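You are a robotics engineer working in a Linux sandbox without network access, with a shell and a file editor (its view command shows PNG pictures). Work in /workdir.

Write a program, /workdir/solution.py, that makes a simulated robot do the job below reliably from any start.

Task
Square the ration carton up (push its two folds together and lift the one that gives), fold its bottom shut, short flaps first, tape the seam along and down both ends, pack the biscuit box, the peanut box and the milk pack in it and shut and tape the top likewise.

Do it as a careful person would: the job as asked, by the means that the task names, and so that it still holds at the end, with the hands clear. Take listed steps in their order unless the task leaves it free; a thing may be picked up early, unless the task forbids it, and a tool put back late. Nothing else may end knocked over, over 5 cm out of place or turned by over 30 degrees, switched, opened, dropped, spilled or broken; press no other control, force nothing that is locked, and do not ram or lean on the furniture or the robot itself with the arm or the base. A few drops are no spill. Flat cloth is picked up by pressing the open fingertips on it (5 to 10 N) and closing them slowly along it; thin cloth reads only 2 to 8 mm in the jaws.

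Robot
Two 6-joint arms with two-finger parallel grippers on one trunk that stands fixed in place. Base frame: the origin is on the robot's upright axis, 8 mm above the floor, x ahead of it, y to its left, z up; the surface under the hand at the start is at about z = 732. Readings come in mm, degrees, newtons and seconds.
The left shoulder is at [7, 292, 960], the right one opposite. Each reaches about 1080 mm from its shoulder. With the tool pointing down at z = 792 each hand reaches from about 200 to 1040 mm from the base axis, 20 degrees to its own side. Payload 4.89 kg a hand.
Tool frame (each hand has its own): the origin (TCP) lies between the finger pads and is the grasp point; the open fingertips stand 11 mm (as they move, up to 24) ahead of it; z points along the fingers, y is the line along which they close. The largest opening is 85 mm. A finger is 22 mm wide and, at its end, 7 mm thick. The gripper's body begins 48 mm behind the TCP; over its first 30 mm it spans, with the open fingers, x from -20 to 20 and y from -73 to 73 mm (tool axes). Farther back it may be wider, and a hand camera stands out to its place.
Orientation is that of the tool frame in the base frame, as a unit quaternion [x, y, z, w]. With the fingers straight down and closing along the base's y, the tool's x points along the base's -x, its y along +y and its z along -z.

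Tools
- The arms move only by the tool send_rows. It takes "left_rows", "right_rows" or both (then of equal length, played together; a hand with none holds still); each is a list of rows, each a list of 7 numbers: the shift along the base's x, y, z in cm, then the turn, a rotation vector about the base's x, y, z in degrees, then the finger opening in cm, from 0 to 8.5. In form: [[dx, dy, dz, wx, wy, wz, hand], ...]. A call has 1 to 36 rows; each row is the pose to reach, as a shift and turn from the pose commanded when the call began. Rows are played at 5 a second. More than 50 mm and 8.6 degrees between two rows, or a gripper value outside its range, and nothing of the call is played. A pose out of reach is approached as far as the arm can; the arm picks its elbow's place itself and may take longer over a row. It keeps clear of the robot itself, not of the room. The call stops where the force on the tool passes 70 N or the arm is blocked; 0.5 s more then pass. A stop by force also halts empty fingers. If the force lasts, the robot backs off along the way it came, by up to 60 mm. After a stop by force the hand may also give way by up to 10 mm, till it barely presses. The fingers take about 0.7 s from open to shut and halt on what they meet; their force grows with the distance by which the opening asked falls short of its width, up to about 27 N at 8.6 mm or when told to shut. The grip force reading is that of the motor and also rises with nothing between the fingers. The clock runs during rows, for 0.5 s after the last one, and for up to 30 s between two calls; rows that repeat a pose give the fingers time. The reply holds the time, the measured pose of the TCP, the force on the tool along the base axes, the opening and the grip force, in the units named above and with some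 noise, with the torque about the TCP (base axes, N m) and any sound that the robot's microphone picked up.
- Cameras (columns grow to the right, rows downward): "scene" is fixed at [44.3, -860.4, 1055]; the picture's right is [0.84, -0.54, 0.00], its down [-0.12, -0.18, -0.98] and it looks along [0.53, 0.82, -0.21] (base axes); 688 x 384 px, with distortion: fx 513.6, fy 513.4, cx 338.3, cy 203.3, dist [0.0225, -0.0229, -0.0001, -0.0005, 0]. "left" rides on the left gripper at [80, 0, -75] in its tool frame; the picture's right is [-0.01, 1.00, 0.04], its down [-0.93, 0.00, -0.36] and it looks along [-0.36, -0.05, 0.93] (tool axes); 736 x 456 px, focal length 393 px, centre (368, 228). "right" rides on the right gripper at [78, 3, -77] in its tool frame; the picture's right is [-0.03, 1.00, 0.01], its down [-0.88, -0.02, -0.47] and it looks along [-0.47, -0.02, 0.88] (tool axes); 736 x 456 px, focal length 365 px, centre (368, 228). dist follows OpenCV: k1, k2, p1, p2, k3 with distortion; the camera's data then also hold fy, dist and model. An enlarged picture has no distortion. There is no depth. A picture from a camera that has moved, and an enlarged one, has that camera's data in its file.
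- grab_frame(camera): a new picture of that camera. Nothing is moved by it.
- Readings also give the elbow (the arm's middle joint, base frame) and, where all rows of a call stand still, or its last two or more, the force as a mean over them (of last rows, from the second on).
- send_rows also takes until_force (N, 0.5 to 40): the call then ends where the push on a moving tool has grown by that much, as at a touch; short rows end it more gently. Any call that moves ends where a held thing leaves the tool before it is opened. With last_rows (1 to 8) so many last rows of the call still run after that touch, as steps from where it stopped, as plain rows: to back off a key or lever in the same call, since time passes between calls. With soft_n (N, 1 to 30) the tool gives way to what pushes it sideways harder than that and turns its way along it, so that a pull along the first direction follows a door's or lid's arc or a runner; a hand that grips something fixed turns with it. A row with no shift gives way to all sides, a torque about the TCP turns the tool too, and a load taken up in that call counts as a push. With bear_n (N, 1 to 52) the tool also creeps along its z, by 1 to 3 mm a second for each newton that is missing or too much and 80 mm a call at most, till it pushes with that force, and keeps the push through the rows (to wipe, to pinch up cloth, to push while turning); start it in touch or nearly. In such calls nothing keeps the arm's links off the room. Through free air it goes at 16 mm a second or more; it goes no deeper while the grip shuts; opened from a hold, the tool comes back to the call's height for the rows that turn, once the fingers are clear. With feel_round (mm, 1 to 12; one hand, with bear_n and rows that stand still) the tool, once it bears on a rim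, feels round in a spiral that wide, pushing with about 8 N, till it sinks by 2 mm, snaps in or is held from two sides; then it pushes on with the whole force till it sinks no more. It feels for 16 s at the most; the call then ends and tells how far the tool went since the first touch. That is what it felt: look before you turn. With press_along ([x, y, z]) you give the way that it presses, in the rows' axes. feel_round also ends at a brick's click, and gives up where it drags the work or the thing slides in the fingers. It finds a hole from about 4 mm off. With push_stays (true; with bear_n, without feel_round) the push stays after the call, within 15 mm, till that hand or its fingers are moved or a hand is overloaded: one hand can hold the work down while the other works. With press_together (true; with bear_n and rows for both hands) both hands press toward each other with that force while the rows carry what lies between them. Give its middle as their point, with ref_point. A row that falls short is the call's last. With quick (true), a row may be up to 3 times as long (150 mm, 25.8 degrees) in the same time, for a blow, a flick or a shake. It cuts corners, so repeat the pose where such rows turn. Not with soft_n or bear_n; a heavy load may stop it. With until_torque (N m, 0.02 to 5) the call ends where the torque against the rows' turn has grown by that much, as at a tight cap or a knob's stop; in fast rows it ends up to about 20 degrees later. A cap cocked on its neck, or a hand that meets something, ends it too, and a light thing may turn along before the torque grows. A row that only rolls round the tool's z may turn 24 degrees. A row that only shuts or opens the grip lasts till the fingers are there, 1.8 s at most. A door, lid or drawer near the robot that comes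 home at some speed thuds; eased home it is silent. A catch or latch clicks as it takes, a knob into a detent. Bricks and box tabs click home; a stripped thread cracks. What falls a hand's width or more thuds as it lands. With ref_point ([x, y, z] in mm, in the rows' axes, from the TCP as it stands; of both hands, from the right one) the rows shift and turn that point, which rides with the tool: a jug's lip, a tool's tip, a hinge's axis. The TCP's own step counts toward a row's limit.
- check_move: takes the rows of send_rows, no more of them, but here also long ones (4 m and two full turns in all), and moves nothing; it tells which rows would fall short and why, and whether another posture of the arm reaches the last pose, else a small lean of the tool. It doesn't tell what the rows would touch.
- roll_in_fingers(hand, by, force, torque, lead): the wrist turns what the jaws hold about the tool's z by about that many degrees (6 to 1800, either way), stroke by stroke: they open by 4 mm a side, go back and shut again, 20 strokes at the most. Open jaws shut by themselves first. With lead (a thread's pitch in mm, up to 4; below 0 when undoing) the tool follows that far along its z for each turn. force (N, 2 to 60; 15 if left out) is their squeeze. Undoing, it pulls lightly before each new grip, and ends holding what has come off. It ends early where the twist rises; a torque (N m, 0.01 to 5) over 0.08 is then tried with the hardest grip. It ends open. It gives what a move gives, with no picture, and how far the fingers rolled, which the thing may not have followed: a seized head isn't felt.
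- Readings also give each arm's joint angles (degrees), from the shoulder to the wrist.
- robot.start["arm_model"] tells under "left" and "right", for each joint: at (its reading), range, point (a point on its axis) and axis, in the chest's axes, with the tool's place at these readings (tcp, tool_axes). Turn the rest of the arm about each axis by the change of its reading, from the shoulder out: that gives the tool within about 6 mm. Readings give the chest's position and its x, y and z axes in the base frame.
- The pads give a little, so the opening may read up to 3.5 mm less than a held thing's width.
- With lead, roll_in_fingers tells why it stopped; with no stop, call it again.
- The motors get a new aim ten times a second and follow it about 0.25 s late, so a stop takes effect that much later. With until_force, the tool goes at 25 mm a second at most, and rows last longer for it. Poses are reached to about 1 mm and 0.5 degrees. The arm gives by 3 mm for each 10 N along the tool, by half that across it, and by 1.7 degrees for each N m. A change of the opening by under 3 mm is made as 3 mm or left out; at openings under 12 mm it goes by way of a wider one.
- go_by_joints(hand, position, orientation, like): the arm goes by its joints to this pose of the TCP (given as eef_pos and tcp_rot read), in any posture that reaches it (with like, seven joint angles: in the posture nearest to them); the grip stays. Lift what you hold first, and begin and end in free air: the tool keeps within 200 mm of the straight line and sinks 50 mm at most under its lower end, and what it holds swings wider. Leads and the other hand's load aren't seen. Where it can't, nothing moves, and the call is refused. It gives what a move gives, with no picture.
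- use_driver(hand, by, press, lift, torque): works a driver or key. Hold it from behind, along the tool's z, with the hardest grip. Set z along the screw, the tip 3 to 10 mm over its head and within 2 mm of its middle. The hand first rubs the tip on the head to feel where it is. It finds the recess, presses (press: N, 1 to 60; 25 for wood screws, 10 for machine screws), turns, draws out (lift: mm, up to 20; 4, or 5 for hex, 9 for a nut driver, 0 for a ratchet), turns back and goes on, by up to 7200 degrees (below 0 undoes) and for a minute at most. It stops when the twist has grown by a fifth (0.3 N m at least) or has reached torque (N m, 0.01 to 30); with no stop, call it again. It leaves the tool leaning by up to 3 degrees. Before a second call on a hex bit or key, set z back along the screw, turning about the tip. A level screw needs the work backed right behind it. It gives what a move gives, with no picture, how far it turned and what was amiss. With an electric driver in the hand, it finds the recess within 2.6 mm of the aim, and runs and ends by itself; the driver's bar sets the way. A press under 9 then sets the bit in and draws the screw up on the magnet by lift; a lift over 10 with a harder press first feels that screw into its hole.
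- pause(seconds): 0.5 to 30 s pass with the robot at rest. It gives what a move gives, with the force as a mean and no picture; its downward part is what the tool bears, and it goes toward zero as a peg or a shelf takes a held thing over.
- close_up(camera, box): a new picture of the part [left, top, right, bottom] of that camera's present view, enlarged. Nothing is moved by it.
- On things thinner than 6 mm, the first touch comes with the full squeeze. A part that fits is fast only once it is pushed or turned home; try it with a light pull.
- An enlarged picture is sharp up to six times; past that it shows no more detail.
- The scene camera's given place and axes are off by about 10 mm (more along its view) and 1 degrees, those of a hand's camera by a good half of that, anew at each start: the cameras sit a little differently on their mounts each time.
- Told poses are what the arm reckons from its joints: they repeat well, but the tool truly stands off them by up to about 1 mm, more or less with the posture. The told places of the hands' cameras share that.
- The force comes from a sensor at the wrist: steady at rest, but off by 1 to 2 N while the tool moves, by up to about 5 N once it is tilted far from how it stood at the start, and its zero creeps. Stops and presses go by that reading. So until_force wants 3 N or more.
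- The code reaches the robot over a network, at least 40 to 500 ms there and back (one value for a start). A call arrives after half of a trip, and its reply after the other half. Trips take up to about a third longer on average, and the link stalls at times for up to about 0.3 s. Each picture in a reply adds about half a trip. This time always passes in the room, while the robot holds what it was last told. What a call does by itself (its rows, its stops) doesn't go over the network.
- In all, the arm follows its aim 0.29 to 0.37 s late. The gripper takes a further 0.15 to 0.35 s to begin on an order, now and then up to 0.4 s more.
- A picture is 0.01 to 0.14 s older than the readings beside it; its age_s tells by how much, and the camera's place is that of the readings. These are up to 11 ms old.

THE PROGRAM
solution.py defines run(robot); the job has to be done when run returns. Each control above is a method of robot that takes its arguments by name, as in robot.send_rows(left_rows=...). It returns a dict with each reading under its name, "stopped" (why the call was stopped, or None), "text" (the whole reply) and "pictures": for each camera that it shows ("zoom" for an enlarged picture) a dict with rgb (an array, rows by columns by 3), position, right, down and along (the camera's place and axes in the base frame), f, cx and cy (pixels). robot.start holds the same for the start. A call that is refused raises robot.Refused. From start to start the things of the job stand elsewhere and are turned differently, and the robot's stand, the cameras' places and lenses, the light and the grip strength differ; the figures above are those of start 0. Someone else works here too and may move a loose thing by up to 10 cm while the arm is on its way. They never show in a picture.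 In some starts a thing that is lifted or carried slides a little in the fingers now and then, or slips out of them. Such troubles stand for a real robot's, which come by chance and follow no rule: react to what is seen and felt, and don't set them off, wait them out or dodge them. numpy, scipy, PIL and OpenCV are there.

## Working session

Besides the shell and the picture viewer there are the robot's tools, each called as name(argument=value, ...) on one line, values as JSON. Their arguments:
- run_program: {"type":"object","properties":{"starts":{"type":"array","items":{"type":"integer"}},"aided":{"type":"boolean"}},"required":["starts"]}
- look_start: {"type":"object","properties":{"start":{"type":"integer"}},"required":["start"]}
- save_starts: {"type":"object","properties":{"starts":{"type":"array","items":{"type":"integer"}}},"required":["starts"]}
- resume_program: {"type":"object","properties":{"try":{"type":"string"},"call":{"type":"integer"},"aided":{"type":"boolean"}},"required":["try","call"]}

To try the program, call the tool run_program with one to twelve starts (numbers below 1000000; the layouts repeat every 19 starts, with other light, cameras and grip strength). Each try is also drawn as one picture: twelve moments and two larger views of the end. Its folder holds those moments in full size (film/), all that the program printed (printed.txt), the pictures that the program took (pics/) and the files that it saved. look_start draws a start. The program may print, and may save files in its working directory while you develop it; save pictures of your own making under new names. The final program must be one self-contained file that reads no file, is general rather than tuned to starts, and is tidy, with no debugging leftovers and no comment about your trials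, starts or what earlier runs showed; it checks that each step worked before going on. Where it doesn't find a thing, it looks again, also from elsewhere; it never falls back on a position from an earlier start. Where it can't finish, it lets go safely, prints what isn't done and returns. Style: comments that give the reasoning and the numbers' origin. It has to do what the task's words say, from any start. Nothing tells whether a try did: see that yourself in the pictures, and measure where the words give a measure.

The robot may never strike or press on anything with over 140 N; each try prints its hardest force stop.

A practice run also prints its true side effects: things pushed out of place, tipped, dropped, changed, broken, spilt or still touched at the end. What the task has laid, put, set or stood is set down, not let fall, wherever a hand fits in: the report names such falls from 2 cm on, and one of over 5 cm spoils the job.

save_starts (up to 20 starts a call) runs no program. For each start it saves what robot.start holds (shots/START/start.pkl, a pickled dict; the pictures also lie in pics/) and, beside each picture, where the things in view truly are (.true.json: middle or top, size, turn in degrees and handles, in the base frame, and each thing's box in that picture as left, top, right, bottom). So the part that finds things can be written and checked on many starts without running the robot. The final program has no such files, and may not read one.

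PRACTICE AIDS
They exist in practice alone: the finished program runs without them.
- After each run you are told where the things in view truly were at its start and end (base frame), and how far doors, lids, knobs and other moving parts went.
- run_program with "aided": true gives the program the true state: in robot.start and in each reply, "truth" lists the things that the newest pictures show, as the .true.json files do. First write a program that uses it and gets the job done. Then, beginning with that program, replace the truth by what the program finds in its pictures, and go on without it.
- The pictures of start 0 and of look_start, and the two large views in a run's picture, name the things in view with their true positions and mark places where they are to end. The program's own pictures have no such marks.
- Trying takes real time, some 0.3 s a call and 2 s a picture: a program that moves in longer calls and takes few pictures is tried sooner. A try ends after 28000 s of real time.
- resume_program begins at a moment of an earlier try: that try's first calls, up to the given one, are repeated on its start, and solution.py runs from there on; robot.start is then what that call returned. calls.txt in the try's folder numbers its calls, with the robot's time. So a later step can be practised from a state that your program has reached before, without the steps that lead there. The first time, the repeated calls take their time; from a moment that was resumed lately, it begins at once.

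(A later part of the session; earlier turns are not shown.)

```bash
cd /workdir && cat src/d_vision.py
```

```text
# --------------------------------------------------------------------------------------- vision
# Things are first spotted by their colours on maps of the table that all views are projected onto.
# A model's outline is then fitted to the edges in those views. The scene camera is not used: the
# hands' cameras can be calibrated by moving them, and they can go where the view is clear.

def ramp(value, low, high):
    return np.clip((value - low) / (high - low), 0, 1)


def sample(image, pixels, outside=0):
    pixels = np.clip(pixels, -9, 9999).astype(np.float32)
    return cv2.remap(image, pixels[..., 0], pixels[..., 1], cv2.INTER_LINEAR, borderValue=outside)


class Camera:
    """What has been learnt of one hand's camera: its colour cast and how far off it sits on its mount."""
    SPREAD = np.array([5, 5, 5, 0.6, 0.6, 0.6])         # the stated errors of its place and axes

    def __init__(self):
        self.casts, self.error = [], np.zeros(6)


DIRECTIONS = np.array([d / norm(d) for d in itertools.product((-1.0, 0.0, 1.0), repeat=3) if any(d)])


class View:
    """One picture, how much each pixel looks like each colour, and which pixels the robot hides."""

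    def __init__(self, camera, picture, robot_balls):
        self.camera, self.focal = camera, picture["f"]
        self.centre = np.array([picture["cx"], picture["cy"]]) - 0.5
        self.told = np.eye(4)
        self.told[:3] = np.array([picture[key] for key in ("right", "down", "along", "position")]).T
        self.rgb = cv2.GaussianBlur(np.asarray(picture["rgb"], np.float32), (0, 0), 0.7)
        self.free = np.ones(self.rgb.shape[:2], np.float32)
        for ball in robot_balls:
            self.blank(self.free, ball[:3] + (ball[3] + 5) * DIRECTIONS)

        # Ratios of the channels do not depend on shading. The first views are wide ones, mostly of grey
        # steel and floor, so their median ratio is the cast. Glare and deep shadow have no colour.
        ratios = -np.diff(np.log(self.rgb + 4), axis=2)
        lit = (self.rgb.max(2) > 14) & (self.rgb.min(2) < 235)
        if len(camera.casts) < 4:
            camera.casts.append(np.median(ratios[lit & (self.free > 0) & (abs(ratios).max(2) < 0.45)], axis=0))
        red, yellow = np.moveaxis((ratios - np.median(camera.casts, axis=0)) * lit[..., None], 2, 0)
        # In these terms card is about (0.2, 0.3), its print (-0.1, 0.3), red things (0.7, 0.1), the
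        # biscuit box (0.2, 1.2) and the milk pack's band (-0.3, -0.5).
        self.warmth = red + yellow
        self.colour = {"warm": ramp(self.warmth, 0.08, 0.3), "green": ramp(yellow - red, 0.2, 0.35) * ramp(red, 0.08, 0),
                       "red": ramp(red, 0.25, 0.45) * ramp(red - yellow, -0.05, 0.15),
                       "yellow": ramp(yellow - 1.5 * red, 0.3, 0.6), "blue": ramp(self.warmth, -0.3, -0.6)}
        for name in ("red", "yellow", "green"):             # fill in the lettering
            self.colour[name] = cv2.morphologyEx(self.colour[name], cv2.MORPH_CLOSE, np.ones((9, 9)))
        self.colour["blue"] = cv2.dilate(self.colour["blue"], np.ones((15, 15)))    # from above it is a thin line
        self.colour["card"] = np.maximum(self.colour["warm"], self.colour["green"]) * (
            1 - np.maximum(self.colour["red"], self.colour["yellow"]))

    def pose(self):
        return self.told @ shift(*self.camera.error[:3]) @ turn(self.camera.error[3:])

    def project(self, points):
        pose = self.pose()
        seen = (points - pose[:3, 3]) @ pose[:3, :3]
        return self.centre + self.focal * seen[..., :2] / np.maximum(seen[..., 2:], 1)

    def depth(self, points):
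        return (points - self.told[:3, 3]) @ self.told[:3, 2]

    def blank(self, mask, points):
        points = points[self.depth(points) > 30]
        if len(points) > 2:
            cv2.fillConvexPoly(mask, cv2.convexHull(self.project(points).astype(np.int32)), 0)


def looks_like(views, colour, points, taken=()):
    """From 0 to 1 for each of a grid of points, and the less the fewer views show it. Pixels of the
    taken blocks belong to something else."""
    total = weight = 0
    for view in views:
        pixels, free = view.project(points), view.free.copy()
        for block in taken:
            view.blank(free, block.corners())
        free = sample(free, pixels)
        total, weight = total + free * sample(view.colour[colour], pixels), weight + free
    return total / (0.8 * weight + 0.2 * len(views))


def spot(views, patches, table, near, reach, yaws, taken=()):
    """The best place for a template within reach of a point, and its score up to 1. A patch is
    (colour, x, y, z, length, width, weight), with a negative weight where the colour must not be."""
    cell = 6.0
    half = int(max(np.hypot(abs(x) + a / 2, abs(y) + b / 2) for _, x, y, _, a, b, _ in patches) / cell) + 1
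    ticks = cell * np.arange(-int(reach / cell) - half, int(reach / cell) + half + 1)
    xs, ys = np.meshgrid(near[0] + ticks, near[1] + ticks)
    maps = {(colour, z): looks_like(views, colour, np.dstack([xs, ys, np.full_like(xs, table + z)]), taken)
            for colour, z in {(patch[0], patch[3]) for patch in patches}}
    dx, dy = np.meshgrid(*2 * [cell * np.arange(-half, half + 1)])
    best = (-np.inf, None)
    for yaw in yaws:
        u, v = dx * cosd(yaw) + dy * sind(yaw), dy * cosd(yaw) - dx * sind(yaw)
        kernels = dict.fromkeys(maps, 0)
        for colour, x, y, z, length, width, weight in patches:
            inside = (abs(u - x) <= length / 2) & (abs(v - y) <= width / 2)
            kernels[colour, z] = kernels[colour, z] + weight * inside / inside.sum()
        score = sum(cv2.filter2D(maps[key], -1, kernels[key]) for key in maps)[half:-half, half:-half]
        row, column = np.add(np.unravel_index(score.argmax(), score.shape), half)
        if score.max() > best[0]:
            best = (score.max(), place(xs[row, column], ys[row, column], table, yaw))
    return best[1], best[0] / sum(max(patch[6], 0) for patch in patches)


def slab(colour, length, width, z, x=0.0, gap=14):
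    """Patches for a level rectangle of one colour with none of it around."""
    around = [(colour, x + s * (length / 2 + gap), 0, z, 14, width, -0.2) for s in (1, -1)]
    around += [(colour, x, s * (width / 2 + gap), z, length, 14, -0.2) for s in (1, -1)]
    return [(colour, x, 0, z, length, width, 1)] + around


def cuboid(size, pose=np.eye(4)):
    return Block(pose, size).corners()


def drum(radius, bottom, top):
    return np.array([(ROLL[0] + radius * cosd(a), ROLL[1] + radius * sind(a), z)
                     for a in range(0, 360, 15) for z in (bottom, top)])


class Shape:
    """How a thing looks: patches to spot it by, and convex solids, each (colour, corners), to fit.
    The solids may depend on sizes, which the fit may change by about their spread."""

    def __init__(self, patches, solids, period, sizes=(), spread=()):
        self.patches, self.solids, self.period, self.sizes, self.spread = patches, solids, period, sizes, spread


def carton_shape(height):
    size = (2 * END, 2 * SIDE, height)
    return Shape(slab("card", *size[:2], 15) + slab("card", *size[:2], height - 10), lambda: [("card", cuboid(size))], 180)


def tube_solids(angle):
    lean, half = WIDTH * cosd(angle), LENGTH / 2 + BOARD * sind(angle)
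    ends = [(-half, 2), (half, 2), (lean - half, WIDTH * sind(angle) + 6), (lean + half, WIDTH * sind(angle) + 6)]
    return [("card", np.array([(x, y, z) for x, z in ends for y in (-SPAN, SPAN)]))]


def box_shape(patches, colour, *size):
    """Glare can bleach a box, but the rim of its top always shows. Sizes vary by some percent."""
    return Shape(patches, lambda *size: [(colour, cuboid(size)), (None, cuboid(size)[1::2])], 180, size, 0.06 * np.array(size))


# The print lies on the long wall next to the fold that gives, which tells the flat's ends apart. The flat
# gapes by 2 degrees, and the boards stop just short of the creases.
FLAT_SECTION = ((-103, 2.5), (-103, 7.5), (244, 6.5), (244, 11.5))
FLAT = Shape(slab("card", *FLAT_SIZE[:2], 8, WIDTH / 2) + [("green", WIDTH, 5, 8, 160, 40, 0.3), ("green", -30, 5, 8, 110, 40, -0.2)],
             lambda: [("card", np.array([(x, y, z) for x, z in FLAT_SECTION for y in (-SPAN, SPAN)]))], 360)
TUBE = Shape(slab("card", 2 * END, 2 * SPAN, 10) + slab("card", 2 * END, 2 * SPAN, 2 * SIDE - 5), tube_solids, 360, (89,), (10,))
OPEN_BOTH, OPEN_BELOW = carton_shape(2 * SPAN), carton_shape(top_of(RIM_INVERTED))
OPEN_ABOVE, CLOSED = carton_shape(RIM_UPRIGHT + FLAP), carton_shape(top_of(RIM_UPRIGHT))
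GUN = Shape([("red", *ROLL, 53, 50, 50, 1), ("warm", *ROLL, 53, 84, 84, 0.5), ("red", *HANDLE[:2, 3], 34, 110, 18, 1)]
            + [("red", ROLL[0] + 48 * cosd(a), ROLL[1] + 48 * sind(a), 53, 12, 12, -0.1) for a in range(-120, 121, 60)]
            + [("red", -95, HANDLE[1, 3] + side, 34, 90, 10, -0.3) for side in (-28, 28)],
            lambda: [("warm", drum(ROLL_RADIUS, 4, ROLL_TOP)), ("red", drum(HUB_RADIUS, ROLL_TOP, ROLL_TOP)),
                     ("red", cuboid(HANDLE_SIZE, HANDLE))], 360)
# The leaflet bears two rows of four brown drawings on white.
LEAFLET = Shape([("warm", up * sind(LEAFLET_LEAN), y, up * cosd(LEAFLET_LEAN), 24, 60, weight)
                 for y in (-158, -55, 48, 151) for up, weight in ((14, -0.6), (68, 1), (138, -1), (210, 1), (280, -0.4))], None, 360)
# The milk pack is as pale as the table but for its blue band, so it is fitted to edges of any colour.
GOODS = {"biscuit box": box_shape(slab("yellow", 115, 46, 34), "warm", 115, 46, 40),
         "peanut box": box_shape(slab("red", 85, 50, 28), "warm", 85, 50, 34),
         "milk pack": box_shape([("blue", 0, 0, z, 34, 34, 1) for z in (8, 26)] + [("blue", 0, 0, 26, 130, 130, -2)],
                                None, 40, 33, 95)}


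def outline_marks(view, solids, reach):
    """Cut the solids' outlines into short pieces and find the edge within reach, in mm, of each.
    Returns the pieces' middles as weights on all corners, their normals, the edges' pixels and
    strengths."""
    pixels = [view.project(corners) for _, corners in solids]
    hulls = [cv2.convexHull(p.astype(np.float32), returnPoints=False).ravel() for p in pixels]
    firsts = np.cumsum([0] + [len(p) for p in pixels])
    marks = []
    for k, (colour, corners) in enumerate(solids):
        depth = view.depth(corners)
        if depth.min() < 40:
            continue
        pieces = []
        for a, b in zip(hulls[k], np.roll(hulls[k], -1)):
            # The table mirrors a wall, so the wall's foot shows no edge.
            at_foot = np.ptp(corners[:, 2]) > 25 and corners[[a, b], 2].max() < corners[:, 2].min() + 1
            count = 0 if at_foot else min(40, int(norm(pixels[k][b] - pixels[k][a]) / 16 + 0.7))
            for part in (np.arange(count) + 0.5) / max(count, 1):
                weights = np.zeros(firsts[-1])
                weights[firsts[k] + np.array([a, b])] = 1 - part, part
                pieces.append((weights, (pixels[k][b] - pixels[k][a]) / count))
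        if not pieces:
            continue
        weights, runs = map(np.array, zip(*pieces))
        middles = weights @ np.concatenate(pixels)
        normals = runs[:, ::-1] * (1, -1) / norm(runs, axis=1, keepdims=True)
        span = max(3, round(reach * view.focal / depth.mean()))
        across = np.arange(-span - 2, span + 2.1, 0.5)
        lines = middles[:, None] + across[:, None] * normals[:, None]

        def profile(image):
            return np.mean([sample(image, lines + along * runs[:, None]) for along in np.linspace(-0.4, 0.4, 7)], axis=0)

        # The steepest change of the picture gives the place; the thing's colour has to end there.
        shade = np.sqrt(profile(view.rgb))
        strength = norm(shade[:, 5:-3] - shade[:, 3:-5], axis=2)
        if colour:
            match = profile(view.colour[colour])
            strength = strength * np.maximum(match[:, :-8] - match[:, 8:], 0) ** 2
        offsets = across[4:-4]
        peak = (strength / (1 + (offsets / span) ** 2)).argmax(1)
        around = strength ** 2 * (abs(offsets - offsets[peak, None]) <= 1) + 1e-12
        found = middles + normals * ((around * offsets).sum(1) / around.sum(1))[:, None]
        shown = sample(view.free, middles[:, None] + np.array([[-5], [5]]) * normals[:, None]).min(1) > 0.99
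        strength = strength[np.arange(len(peak)), peak] * (sample(view.free, found[:, None] + 3 * normals[:, None])[:, 0] > 0.99)
        marks.append([values[shown] for values in (weights, normals, found, strength)])
    return [np.concatenate(values) for values in zip(*marks)]


def fit(views, model, guess, spread, reaches=(16, 8, 4), cameras=()):
    """Fit model(values), a list of solids in the base frame, and the mounts of the cameras named.
    Returns the values and the share of the outline in view that lies on an edge."""
    values, count = np.array(guess, float), len(guess)

    def errors(unknowns):
        for k, camera in enumerate(cameras):
            camera.error = unknowns[count + 6 * k:count + 6 * k + 6]
        corners = np.concatenate([corners for _, corners in model(unknowns[:count])])
        return np.concatenate([((view.project(corners).T @ weights.T - found.T) * normals.T).sum(0) * (strength > 0.08)
                               for view, (weights, normals, found, strength) in marks])

    def cost(unknowns):
        # Far-off edges count less and less; the guesses hold whatever the edges leave open.
        off = errors(unknowns)
        return np.concatenate([np.sign(off) * soft * np.sqrt(np.log1p((off / soft) ** 2)), (unknowns[:count] - guess) / spread]
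                              + [2 * camera.error / Camera.SPREAD for camera in cameras])

    for reach in reaches:
        marks = [(view, outline_marks(view, model(values), reach)) for view in views]
        marks, soft = [(view, found) for view, found in marks if found and len(found[0])], reach / 5
        if not marks:
            return values, 0.0
        unknowns = least_squares(cost, np.concatenate([values] + [c.error for c in cameras]), max_nfev=12, xtol=1e-5).x
        values, off = unknowns[:count], errors(unknowns)
    on_edge = (abs(off) < 1.6) & np.concatenate([found[3] > 0.08 for _, found in marks])
    return values, on_edge.sum() / (len(on_edge) + 2)


def settle(views, shape, pose, sizes=None, rise=0.01, **options):
    """Fit a thing that stands on the table, whose height is known to rise. Returns pose, sizes and support."""
    def model(values):
        return [(colour, apply(pose @ place(*values[:4]), corners)) for colour, corners in shape.solids(*values[4:])]

    guess = (0, 0, 0, 0, *(shape.sizes if sizes is None else sizes))
    values, support = fit(views, model, guess, (20, 20, rise, 10, *shape.spread), **options)
    return pose @ place(*values[:4]), values[4:], support


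def rim_guesses(views, pose, size):
    """A few poses and sizes near a first guess at which the picture changes most across a box's upper rim."""
    grid = np.array(list(itertools.product(range(-30, 31, 4), range(-30, 31, 4), (0.95, 1.05), range(0, 180, 10), (0.95, 1.05))))
    inner, outer = (outline(size[0] + gap, size[1] + gap, count=5).reshape(4, 5, 3)[:, 1:].reshape(-1, 3) for gap in (-7, 7))
    x, y = np.vstack([inner, outer]).T[:2]
    x, cos, sin = x * grid[:, 4:], cosd(grid[:, 3:4]), sind(grid[:, 3:4])
    points = apply(pose, np.dstack([grid[:, :1] + x * cos - y * sin, grid[:, 1:2] + x * sin + y * cos, grid[:, 2:3] * size[2] + 0 * x]))
    score = 0
    for view in views:
        pixels = view.project(points)
        shade = np.sqrt(sample(view.rgb, pixels)).reshape(-1, 2, 4, 4, 3)
        free = sample(view.free, pixels).reshape(-1, 2, 4, 4).min((1, 3))
        step = norm(shade[:, 0].mean(2) - shade[:, 1].mean(2), axis=2)
        # The top's border is of one plain colour all round.
        uneven = norm(shade[:, 0] - shade[:, 0].mean((1, 2), keepdims=True), axis=3).mean(2)
        score = score + (free * np.log((step + 1) / (uneven + 1))).sum(1)
    guesses = []
    for _ in range(5):
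        best = grid[score.argmax()]
        guesses.append((pose @ place(best[0], best[1], 0, best[3]), np.multiply(size, (best[4], 1, best[2]))))
        score[(abs(grid[:, :2] - best[:2]).max(1) < 7) & (abs(wrap(grid[:, 3] - best[3], 180)) < 25)] = -np.inf
    return guesses


def find(views, shape, table, near, reach, taken=(), yaws=None):
    """Spot a thing and fit it. Returns pose, sizes and support, which is 0 where its colour is missing."""
    pose, score = spot(views, shape.patches, table, near, reach, range(0, shape.period, 6) if yaws is None else yaws, taken)
    if score < 0.08:
        return pose, shape.sizes, 0.0
    if shape not in GOODS.values():
        return settle(views, shape, pose)
    return max((settle(views, shape, *guess, reaches=(7, 4)) for guess in rim_guesses(views, pose, shape.sizes)),
               key=lambda result: result[2] - abs(result[1] / shape.sizes - 1).max())
```

```bash
cd /workdir && cat src/e_hands.py src/f_scene.py src/g_job.py dev/tail.py dev/off.py
```

```text
# ------------------------------------------------------------------------------------ the hands

def sight(target, azimuth, tilt, distance, roll):
    """The tool's pose with its camera at that azimuth, tilt and distance from a target. The target lies
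    20 degrees off the tool's axis, in the part of the picture that the fingers leave free."""
    return (place(*target, azimuth) @ turn(Y, tilt) @ turn(Z, roll - azimuth) @ turn(X, 180) @ shift(z=-distance)
            @ turn(Y, 20) @ shift(-79, 0, 76))


PARKED = {"left": finger(430, 330, 1090, 180, 0), "right": finger(400, -620, 1090, 180, 0)}


class Hands:
    """Both arms: the poses commanded, moves along paths and round obstacles, and pictures."""

    def __init__(self, robot):
        self.robot, self.reading = robot, robot.start
        self.aim = {hand: self.pose(hand) for hand in HANDS}
        self.opening = {hand: min(OPEN, self.width(hand)) for hand in HANDS}
        self.load = {hand: np.zeros((0, 4)) for hand in HANDS}      # what a hand holds, as balls in its frame
        self.cameras = {hand: Camera() for hand in HANDS}
        self.heard = []

    def pose(self, hand):
        pose = shift(*self.reading[hand + "_eef_pos"])
        pose[:3, :3] = Rotation.from_quat(self.reading[hand + "_tcp_rot"]).as_matrix()
        return pose

    def force(self, hand):
        return np.array(self.reading[hand + "_ft_force"], float)

    def width(self, hand):
        return self.reading[hand + "_gripper_width"]

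    def tool(self, hand, opening=None):
        return np.vstack([hand_balls(self.width(hand) if opening is None else opening), self.load[hand]])

    def balls(self, hand):
        centres, radii, _ = arm_balls(hand, self.pose(hand)[None], hand_balls(self.width(hand)))
        return np.c_[centres[0], radii]

    def note(self, reply):
        self.reading = {**self.reading, **reply}
        self.heard += [line for line in reply["text"].splitlines() if line.startswith("heard")]
        return reply

    def wait(self, seconds):
        self.note(self.robot.pause(seconds=seconds))

    def view(self, hand):
        picture = self.note(self.robot.grab_frame(camera=hand))["pictures"][hand]
        return View(self.cameras[hand], picture, np.vstack([self.balls(each) for each in HANDS]))

    def move(self, who, path, speed=220.0, spin=40.0, hold=0, opening=None, **options):
        """Follow a path: poses for one hand, or tuples of poses for a tuple of hands. Speeds are per second
        and hold counts rows at the end. Tells whether a touch, asked for by until_force, ended it."""
        hands, path = ((who,), [[pose] for pose in path]) if who in HANDS else (who, list(path))
        if opening is not None:
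            self.opening.update(dict.fromkeys(hands, float(np.clip(opening, SHUT, OPEN))))
        steps = refine([[self.aim[hand] for hand in hands]] + path, speed / 5, spin / 5)
        steps += steps[-1:] * hold
        for first in range(0, len(steps), 36):
            part, meant = steps[first:first + 36], dict(self.aim)
            rows = {hand + "_rows": [[*(step / 10).tolist(), *twist.tolist(), self.opening[hand] / 10]
                                     for step, twist in (difference(self.aim[hand], poses[k]) for poses in part)]
                    for k, hand in enumerate(hands)}
            try:
                reply = self.note(self.robot.send_rows(**rows, **options))
            except self.robot.Refused as refusal:
                raise Trouble(f"a move was refused ({refusal})") from None
            meant.update(zip(hands, part[-1]))
            # A stop, a press or a pose out of reach leaves the command where the tool is.
            short = "out of reach" in reply["text"] or "would meet" in reply["text"]
            let_go = bool(reply["stopped"]) and "left the tool" in reply["text"]
            loose = HANDS if let_go else hands if reply["stopped"] or short or "bear_n" in options else ()
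            self.aim = {hand: self.pose(hand) if hand in loose else meant[hand] for hand in HANDS}
            if let_go:
                return self.carry_on(hands, meant, steps[first:], speed, spin, options)
            if reply["stopped"] and "until_force" in options:
                return True
            if reply["stopped"]:
                raise Trouble(f"a move was stopped ({reply['stopped']})")
            if short and max(norm(self.aim[hand][:3, 3] - meant[hand][:3, 3]) for hand in hands) > 12:
                raise Trouble("an arm did not reach its pose")
        return False

    def carry_on(self, hands, meant, steps, speed, spin, options):
        """Open fingers that leave the card count as losing a held thing, which halts both arms."""
        if any(len(self.load[hand]) for hand in hands):
            raise Trouble("the load slipped from the fingers")
        for hand in set(HANDS) - set(hands):
            self.move(hand, [meant[hand]], speed=40)
        reached = np.argmin([norm(poses[0][:3, 3] - self.aim[hands[0]][:3, 3]) for poses in steps[:36]])
        return self.move(hands, steps[reached:], speed, spin, **options)

    def grip(self, who, opening):
        hands = (who,) if who in HANDS else who
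        if any(abs(self.opening[hand] - opening) > 0.1 for hand in hands):
            self.move(hands, [[self.aim[hand] for hand in hands]], hold=2, opening=opening)

    def routes(self, start, goal):
        """Ways from one posture to another, the plainest first: straight, over the top, one hand after
        the other, and by way of the parking poses or of poses scattered round the straight way."""
        def raised(poses, height):
            return [shift(z=height * (norm(a - b) > 1)) @ pose for pose, a, b in zip(poses, start, goal)]

        yield [start, goal]
        parked, scatter = [PARKED[hand] for hand in HANDS], np.random.default_rng(0)
        for height in (50, 120, 220):
            yield [start, raised(start, height), raised(goal, height), goal]
        for height in (0, 60, 160):
            up, over = raised(start, height), raised(goal, height)
            for via in ([up[0], over[1]], [over[0], up[1]]):
                yield [start, up, via, over, goal]
        for attempt in range(240):
            up, over = raised(start, scatter.uniform(0, 160)), raised(goal, scatter.uniform(0, 160))
            via = []
            for a, b, rest in zip(up, over, parked):
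                pose = blend(blend(a, b, scatter.uniform()), rest, min(1, scatter.uniform(0, 1.5)))
                pose = shift(*scatter.normal(0, attempt / 2, 3)) @ pose @ turn(scatter.normal(0, attempt / 8, 3))
                via.append(pose if norm(a - b) > 1 else a)
            yield [start, up, via, over, goal]

    def travel(self, goals, blocks, table, opening=None, spin=42.0):
        """Go through free air to the poses given by hand; the other hand stays as it is."""
        hands = tuple(hand for hand in HANDS if hand in goals)
        start = [self.aim[hand] for hand in HANDS]
        goal = [goals.get(hand, self.aim[hand]) for hand in HANDS]
        tools = {hand: self.tool(hand, max(self.width(hand), (opening or 0) * (hand in goals))) for hand in HANDS}

        def room(postures):
            return clearance(dict(zip(HANDS, np.swapaxes(postures, 0, 1))), tools, blocks, table, hands)

        # Ask for 20 mm all the way, but near its ends for no more than they have themselves.
        ends, best = room([start, goal]), (-np.inf, None)
        for route in self.routes(start, goal):
            postures = refine(route, 20, 6)
            count = np.arange(len(postures))
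            wanted = np.minimum.reduce([ends[0] + 2 * count, ends[1] + 2 * count[::-1], 0 * count + 20])
            spare = (room(postures) - wanted).min()
            if spare > best[0] + 1:
                best = (spare, route)
            if spare > -4:
                break
        if best[0] < -25:
            raise Trouble("there is no free way for the arms")
        self.move(hands, [[pose for hand, pose in zip(HANDS, poses) if hand in goals] for poses in best[1][1:]],
                  spin=spin, hold=1, opening=opening)
        # In free air the reading is the better guide, so the next move takes out what error is left.
        self.aim.update({hand: self.pose(hand) for hand in hands})

    def viewpoint(self, hand, target, wish, other, blocks, table):
        """The pose nearest to the wish (azimuth, tilt, distance, roll) that the arm can take, with the
        other hand at its pose and nothing in the line of sight."""
        changes = np.array(list(itertools.product((0, -25, 25, -60, 60), (0, -12, 12, -25, 25), (0, -60, 70, 150),
                                                  (0, -30, 30, -65, 65, -110, 110))))
        poses = np.array([sight(target, *values) for values in wish + changes])
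        both_poses = {each: poses if each == hand else np.broadcast_to(other, poses.shape) for each in HANDS}
        room = clearance(both_poses, {each: self.tool(each, OPEN) for each in HANDS}, blocks, table, (hand,))
        rays = np.linspace(apply(poses, [(79, 0, -76)])[:, 0], target, 16, axis=1)
        for block in blocks:
            if block.distance(np.asarray(target)) > 0:
                room = np.minimum(room, np.maximum(15 + block.distance(rays[:, :-1]).min(1), 8))
        return poses[np.argmax(np.minimum(room, 30) - abs(changes) @ (0.08, 0.15, 0.03, 0.04))]


# ------------------------------------------------------------------------------------ the scene

OTHER = {"left": "right", "right": "left"}


class Scene:
    """Where the things are, kept up to date by looking."""

    def __init__(self, hands):
        self.hands = hands
        self.table = 738.0          # the stated height, good to 10 mm until it has been seen and felt
        self.pose, self.sizes, self.blocks = {}, {}, {}
        self.flat_views = []

    def obstacles(self, *without):
        return [block for name, blocks in self.blocks.items() if name not in without for block in blocks]

    def travel(self, goals, *without, **options):
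        self.hands.travel(goals, self.obstacles(*without), self.table, **options)

    def look(self, **wishes):
        """A view by each hand named, as (target, wish for the viewpoint). An idle hand makes way."""
        poses = {hand: self.hands.aim[hand] if len(self.hands.load[hand]) else PARKED[hand] for hand in HANDS}
        for hand, (target, wish) in wishes.items():
            poses[hand] = self.hands.viewpoint(hand, target, wish, poses[OTHER[hand]], self.obstacles(), self.table)
        self.travel({hand: poses[hand] for hand in HANDS if not len(self.hands.load[hand])})
        return [self.hands.view(hand) for hand in wishes]

    def look_with_both(self, target, azimuth, tilt, distance, roll):
        """The wish is for the left hand; the right one mirrors it."""
        return self.look(left=(target, (azimuth, tilt, distance, roll)), right=(target, (-azimuth, tilt, distance, -roll)))

    def look_round(self, hand, target, *wishes):
        """Views by one hand, each (azimuth from the arm's foot, tilt, distance)."""
        foot = np.degrees(np.arctan2(*(ARM_BASE[hand] - target)[1::-1]))
        return [self.look(**{hand: (target, (foot + azimuth, tilt, distance, foot + azimuth))})[0]
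                for azimuth, tilt, distance in wishes]

    def keep(self, name, pose, sizes=()):
        self.pose[name], self.sizes[name] = pose, sizes
        makers = {"gun": gun_blocks, "leaflet": leaflet_blocks}
        self.blocks[name] = makers[name](pose) if name in makers else [Block(pose, sizes)]

    def keep_carton(self, shape, pose, sizes=None):
        corners = np.concatenate([corners for _, corners in shape.solids(*(shape.sizes if sizes is None else sizes))])
        low, high = corners.min(0), corners.max(0)
        self.pose["carton"], self.sizes["carton"] = pose, sizes
        self.blocks["carton"] = [Block(pose @ shift(*(low + high)[:2] / 2), (*(high - low)[:2], high[2]))]

    def survey(self):
        """Find everything. Until the leaflet is known, the hands stay above its height."""
        self.blocks["unknown"] = [Block(place(850, -150, self.table, 0), (1200, 1800, 255))]
        self.hands.grip(HANDS, SHUT)
        views = []
        for ahead, apart in ((520, 200), (830, 200), (380, 80), (680, 380)):
            views += self.look(**{hand: ((ahead, side * apart - 180, self.table), (180, 20, 560, 180))
                                  for hand, side in zip(HANDS, (1, -1))})
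            flat, score = spot(views, FLAT.patches, self.table, (650, -150), 480, range(0, 360, 6))
            if len(views) > 2 and score > 0.4:
                break
        else:
            raise Trouble("the flat carton was not found")

        # Seen from several sides and with the wrists rolled, the flat shows how the cameras really sit.
        middle = (flat @ FLAT_MIDDLE)[:3, 3]
        for wish in ((140, 28, 540, 230), (110, 38, 560, 120), (80, 22, 470, 20), (150, 20, 310, 150)):
            views += self.look_with_both(middle, *wish)
        self.flat_views = list(views)
        self.calibrate(flat, 15)

        for attempt, side in enumerate((0, -250, 250)):
            views += self.look_with_both(middle + (300, side, 60), 160, 35, 600, 170)
            leaflet, score = spot(views, LEAFLET.patches, self.table, middle, 520, range(-90, 91, 3), self.blocks["carton"])
            if score > 0.3:
                break
        else:
            raise Trouble("the leaflet, which the arms have to keep clear of, was not found")
        self.keep("leaflet", leaflet)
        self.blocks["unknown"] = [Block(place(850, -150, self.table, 0), (1200, 1800, 110))]
        for name in ("gun", *GOODS):
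            self.search(name, views, middle)
        del self.blocks["unknown"]

    def calibrate(self, flat, rise):
        flat, _, support = settle(self.flat_views, FLAT, flat, rise=rise, reaches=(30, 16, 8, 4),
                                  cameras=list(self.hands.cameras.values()))
        self.table = flat[2, 3]
        self.keep_carton(FLAT, flat)
        return support

    def search(self, name, views, middle):
        """Spot a small thing in the views so far and confirm it from close by; failing that, look over
        more of the table."""
        shape, wrong = GOODS.get(name, GUN), []
        for dx, dy in ((0, 380), (0, -380), (-200, 300), (250, 300), (250, -300), (-200, -300)):
            taken = self.obstacles("unknown", "leaflet", name) + wrong[-2:]
            pose, _ = spot(views, shape.patches, self.table, middle, 560, range(0, shape.period, 10), taken)
            if self.locate(name, pose):
                return
            wrong.append(Block(pose, (90, 90, 60)))
            views += self.look_round("left" if dy > 0 else "right", middle + (dx, dy, 0), (0, 35, 480))
        raise Trouble(f"the {name} was not found")

    def locate(self, name, near):
        """Measure a small thing from close by. Tells whether it is there, within 130 mm of that pose."""
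        shape, target = GOODS.get(name, GUN), near[:3, 3] + 30 * Z
        hand, distance = "left" if target[1] > -200 else "right", 400 if name == "gun" else 300
        views = []
        for sides in (((50, 38), (-50, 38), (0, 10)), ((0, 45), (110, 30), (-110, 30))):
            views += self.look_round(hand, target, *[(*side, distance) for side in sides])
            pose, sizes, support = find(views, shape, self.table, target, 130, self.obstacles("unknown", "leaflet", name))
            if support > 0.7:
                break
        if support > 0.55:
            self.keep(name, pose, sizes)
        return support > 0.55


def run(robot):
    scene = Scene(Hands(robot))
    try:
        scene.survey()
    except Trouble as trouble:
        print("Not done:", trouble)


# ---- dev only: record views, trace calls
import pickle as _pk, time as _time, traceback as _tb, inspect as _ins
_D={'views':[],'n':0,'truth':[]}
def _P(p): return '(%.0f %.0f %.1f %.1f)'%(*p[:3,3],yaw_of(p))
def _wrap(owner,name,after):
    old=owner[name] if isinstance(owner,dict) else getattr(owner,name)
    def new(*a,**k):
        r=old(*a,**k); after(r,*a,**k); return r
    if isinstance(owner,dict): owner[name]=new
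    else: setattr(owner,name,new)
def _tag():
    return '/'.join([f.function for f in _ins.stack(0) if f.function not in('new','_tag','_view','_note','look','look_round','look_with_both','view','run','_run','<module>','note','move','travel')][:2])
def _note(r,s,reply):
    _D['n']+=1; _D['hands']=s
    if reply.get('truth'): _D['truth'].append((_D['n'],reply['truth']))
    x=[l for l in reply['text'].split('\n') if l.startswith('stopped') or 'out of reach' in l or 'would meet' in l]
    if 'left_eef_pos' in reply:
        _LOG.write('%d t%.0f %s FL%s FR%s w %.1f %.1f %s %s\n'%(_D['n'],reply['clock'],_tag(),np.round(s.force('left'),1).tolist(),np.round(s.force('right'),1).tolist(),s.width('left'),s.width('right'),[l for l in reply['text'].split('\n') if l.startswith('heard')] or '',[l[:150] for l in x] or ''))
def _view(v,s,hand): _D['views'].append(dict(n=_D['n'],hand=hand,tag=_tag(),balls=np.vstack([s.balls(h) for h in HANDS]),poses={h:s.pose(h) for h in HANDS}))
def _say(*a): _LOG.write('%d # %s\n'%(_D['n'],' '.join(map(str,a))))
_wrap(Hands,'note',_note); _wrap(Hands,'view',_view)
_wrap(globals(),'spot',lambda r,*a,**k:_say('spot',_tag(),_P(r[0]),'%.2f'%r[1]))
_wrap(globals(),'find',lambda r,*a,**k:_say('find',_tag(),_P(r[0]),np.round(r[1],1),'%.2f'%r[2]))
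_wrap(Scene,'calibrate',lambda r,s,*a:_say('calibrate %.2f'%r,_P(s.pose['carton']),[np.round(c.error,1).tolist() for c in s.hands.cameras.values()]))
_wrap(Scene,'__init__',lambda r,s,*a:_D.update(scene=s))
_run=run
def run(robot):
    global _LOG
    _LOG=open('log.txt','w',buffering=1); t=_time.time()
    try: _run(robot)
    except Exception: _tb.print_exc()
    h,s=_D.pop('hands'),_D.pop('scene')
    _D.update(casts={k:c.casts for k,c in h.cameras.items()},error={k:c.error for k,c in h.cameras.items()},pose=s.pose,sizes=s.sizes)
    _pk.dump(_D,open('views.pkl','wb')); print('real',round(_time.time()-t))
"""Offline helpers: exec the sources, load saved views, draw models."""
import os,sys,glob,json,pickle,time,re
from PIL import Image
for f in sorted(glob.glob('/workdir/src/*.py')): exec(compile(open(f).read(),f,'exec'))
TR=pickle.load(open('/workdir/dev/truths.pkl','rb'))
TR[8].setdefault('ration carton',dict(centre=[331,-156,742],yaw=-62))
def picture(p):
    c=json.load(open(p[:-4]+'.json')); c['rgb']=np.array(Image.open(p).convert('RGB')); return c
def balls_of(rd):
    class R: start=rd
    h=Hands(R); return np.vstack([h.balls(k) for k in HANDS])
def old_views(d):
    log=pickle.load(open(d+'/log.pkl','rb')); cams={h:Camera() for h in HANDS}; V=[]
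    for f in sorted(glob.glob(d+'/pics/*_[lr]*.png')):
        n,h=os.path.basename(f)[:-4].split('_'); V.append(View(cams[h],picture(f),balls_of([r for r in log[:int(n)+1] if 'left_eef_pos' in r][-1])))
    return cams,V
def load_views(d,pick=lambda r:True,calibrated=True):
    cams={h:Camera() for h in HANDS}; V=[]
    D=pickle.load(open(d+'/views.pkl','rb'))
    for h in HANDS:
        cams[h].casts=list(D['casts'][h])
        if calibrated: cams[h].error=D['error'][h]
    files=sorted(glob.glob(d+'/pics/*_[lr]*.png'),key=lambda f:int(os.path.basename(f).split('_')[0]))[-len(D['views']):]
    for r,f in zip(D['views'],files):
        assert r['hand'] in f
        if pick(r):
            v=View(cams[r['hand']],picture(f),r['balls']); v.r=r; V.append(v)
    return cams,V
def true_pose(s,k):
    T=TR[s%19]; z=T['milk pack']['foot_top_z'][0]
    if k not in T: return None
    P=place(*T[k]['centre'][:2],z,T[k]['yaw'])
    return P@turn(Z,90)@shift(-96.5) if k=='leaflet' else P
def err(P,Q,period=360):
    if Q is None: return '[%d %d %d]'%(P[0,3],P[1,3],yaw_of(P))
    D=inv(Q)@P; return '(%.1f %.1f %.1f %.1f)'%(*D[:3,3],wrap(yaw_of(D),period))
def draw(views,solids,out='/workdir/dev/m.png',cols=3,w=620,marks=True):
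    ims=[]
    for v in views:
        im=np.ascontiguousarray((255*(v.rgb/255)**0.8*(0.55+0.45*v.free[...,None])).astype(np.uint8))
        for group in (solids(v) if callable(solids) else solids):
            for c,P in group:
                if ((P-v.told[:3,3])@v.told[:3,2]).min()>20: cv2.polylines(im,[cv2.convexHull((v.project(P)*16).astype(np.int32))],True,(0,255,255),1,cv2.LINE_AA,4)
            m=outline_marks(v,group,4) if marks else None
            if m:
                for p,s in zip(m[2],m[3]): cv2.circle(im,tuple(map(int,np.round(p))),2,(0,255,0) if s>0.08 else (255,0,255),-1)
        if hasattr(v,'r'): cv2.putText(im,'%d %s'%(v.r['n'],v.r['tag']),(4,18),0,0.6,(255,255,0),2)
        ims.append(cv2.resize(im,(w,w*456//736),interpolation=cv2.INTER_AREA))
    ims+=[0*ims[0]]*(-len(ims)%cols)
    Image.fromarray(np.vstack([np.hstack(ims[i:i+cols]) for i in range(0,len(ims),cols)])).save(out)
def posed(shape,P,sizes=None): return [(c,apply(P,q)) for c,q in shape.solids(*(shape.sizes if sizes is None else sizes))]
def leaf_solid(P): return [(None,apply(P@turn(Y,LEAFLET_LEAN),[(0,y,z) for y in(-210,210) for z in(0,297)]))]
```

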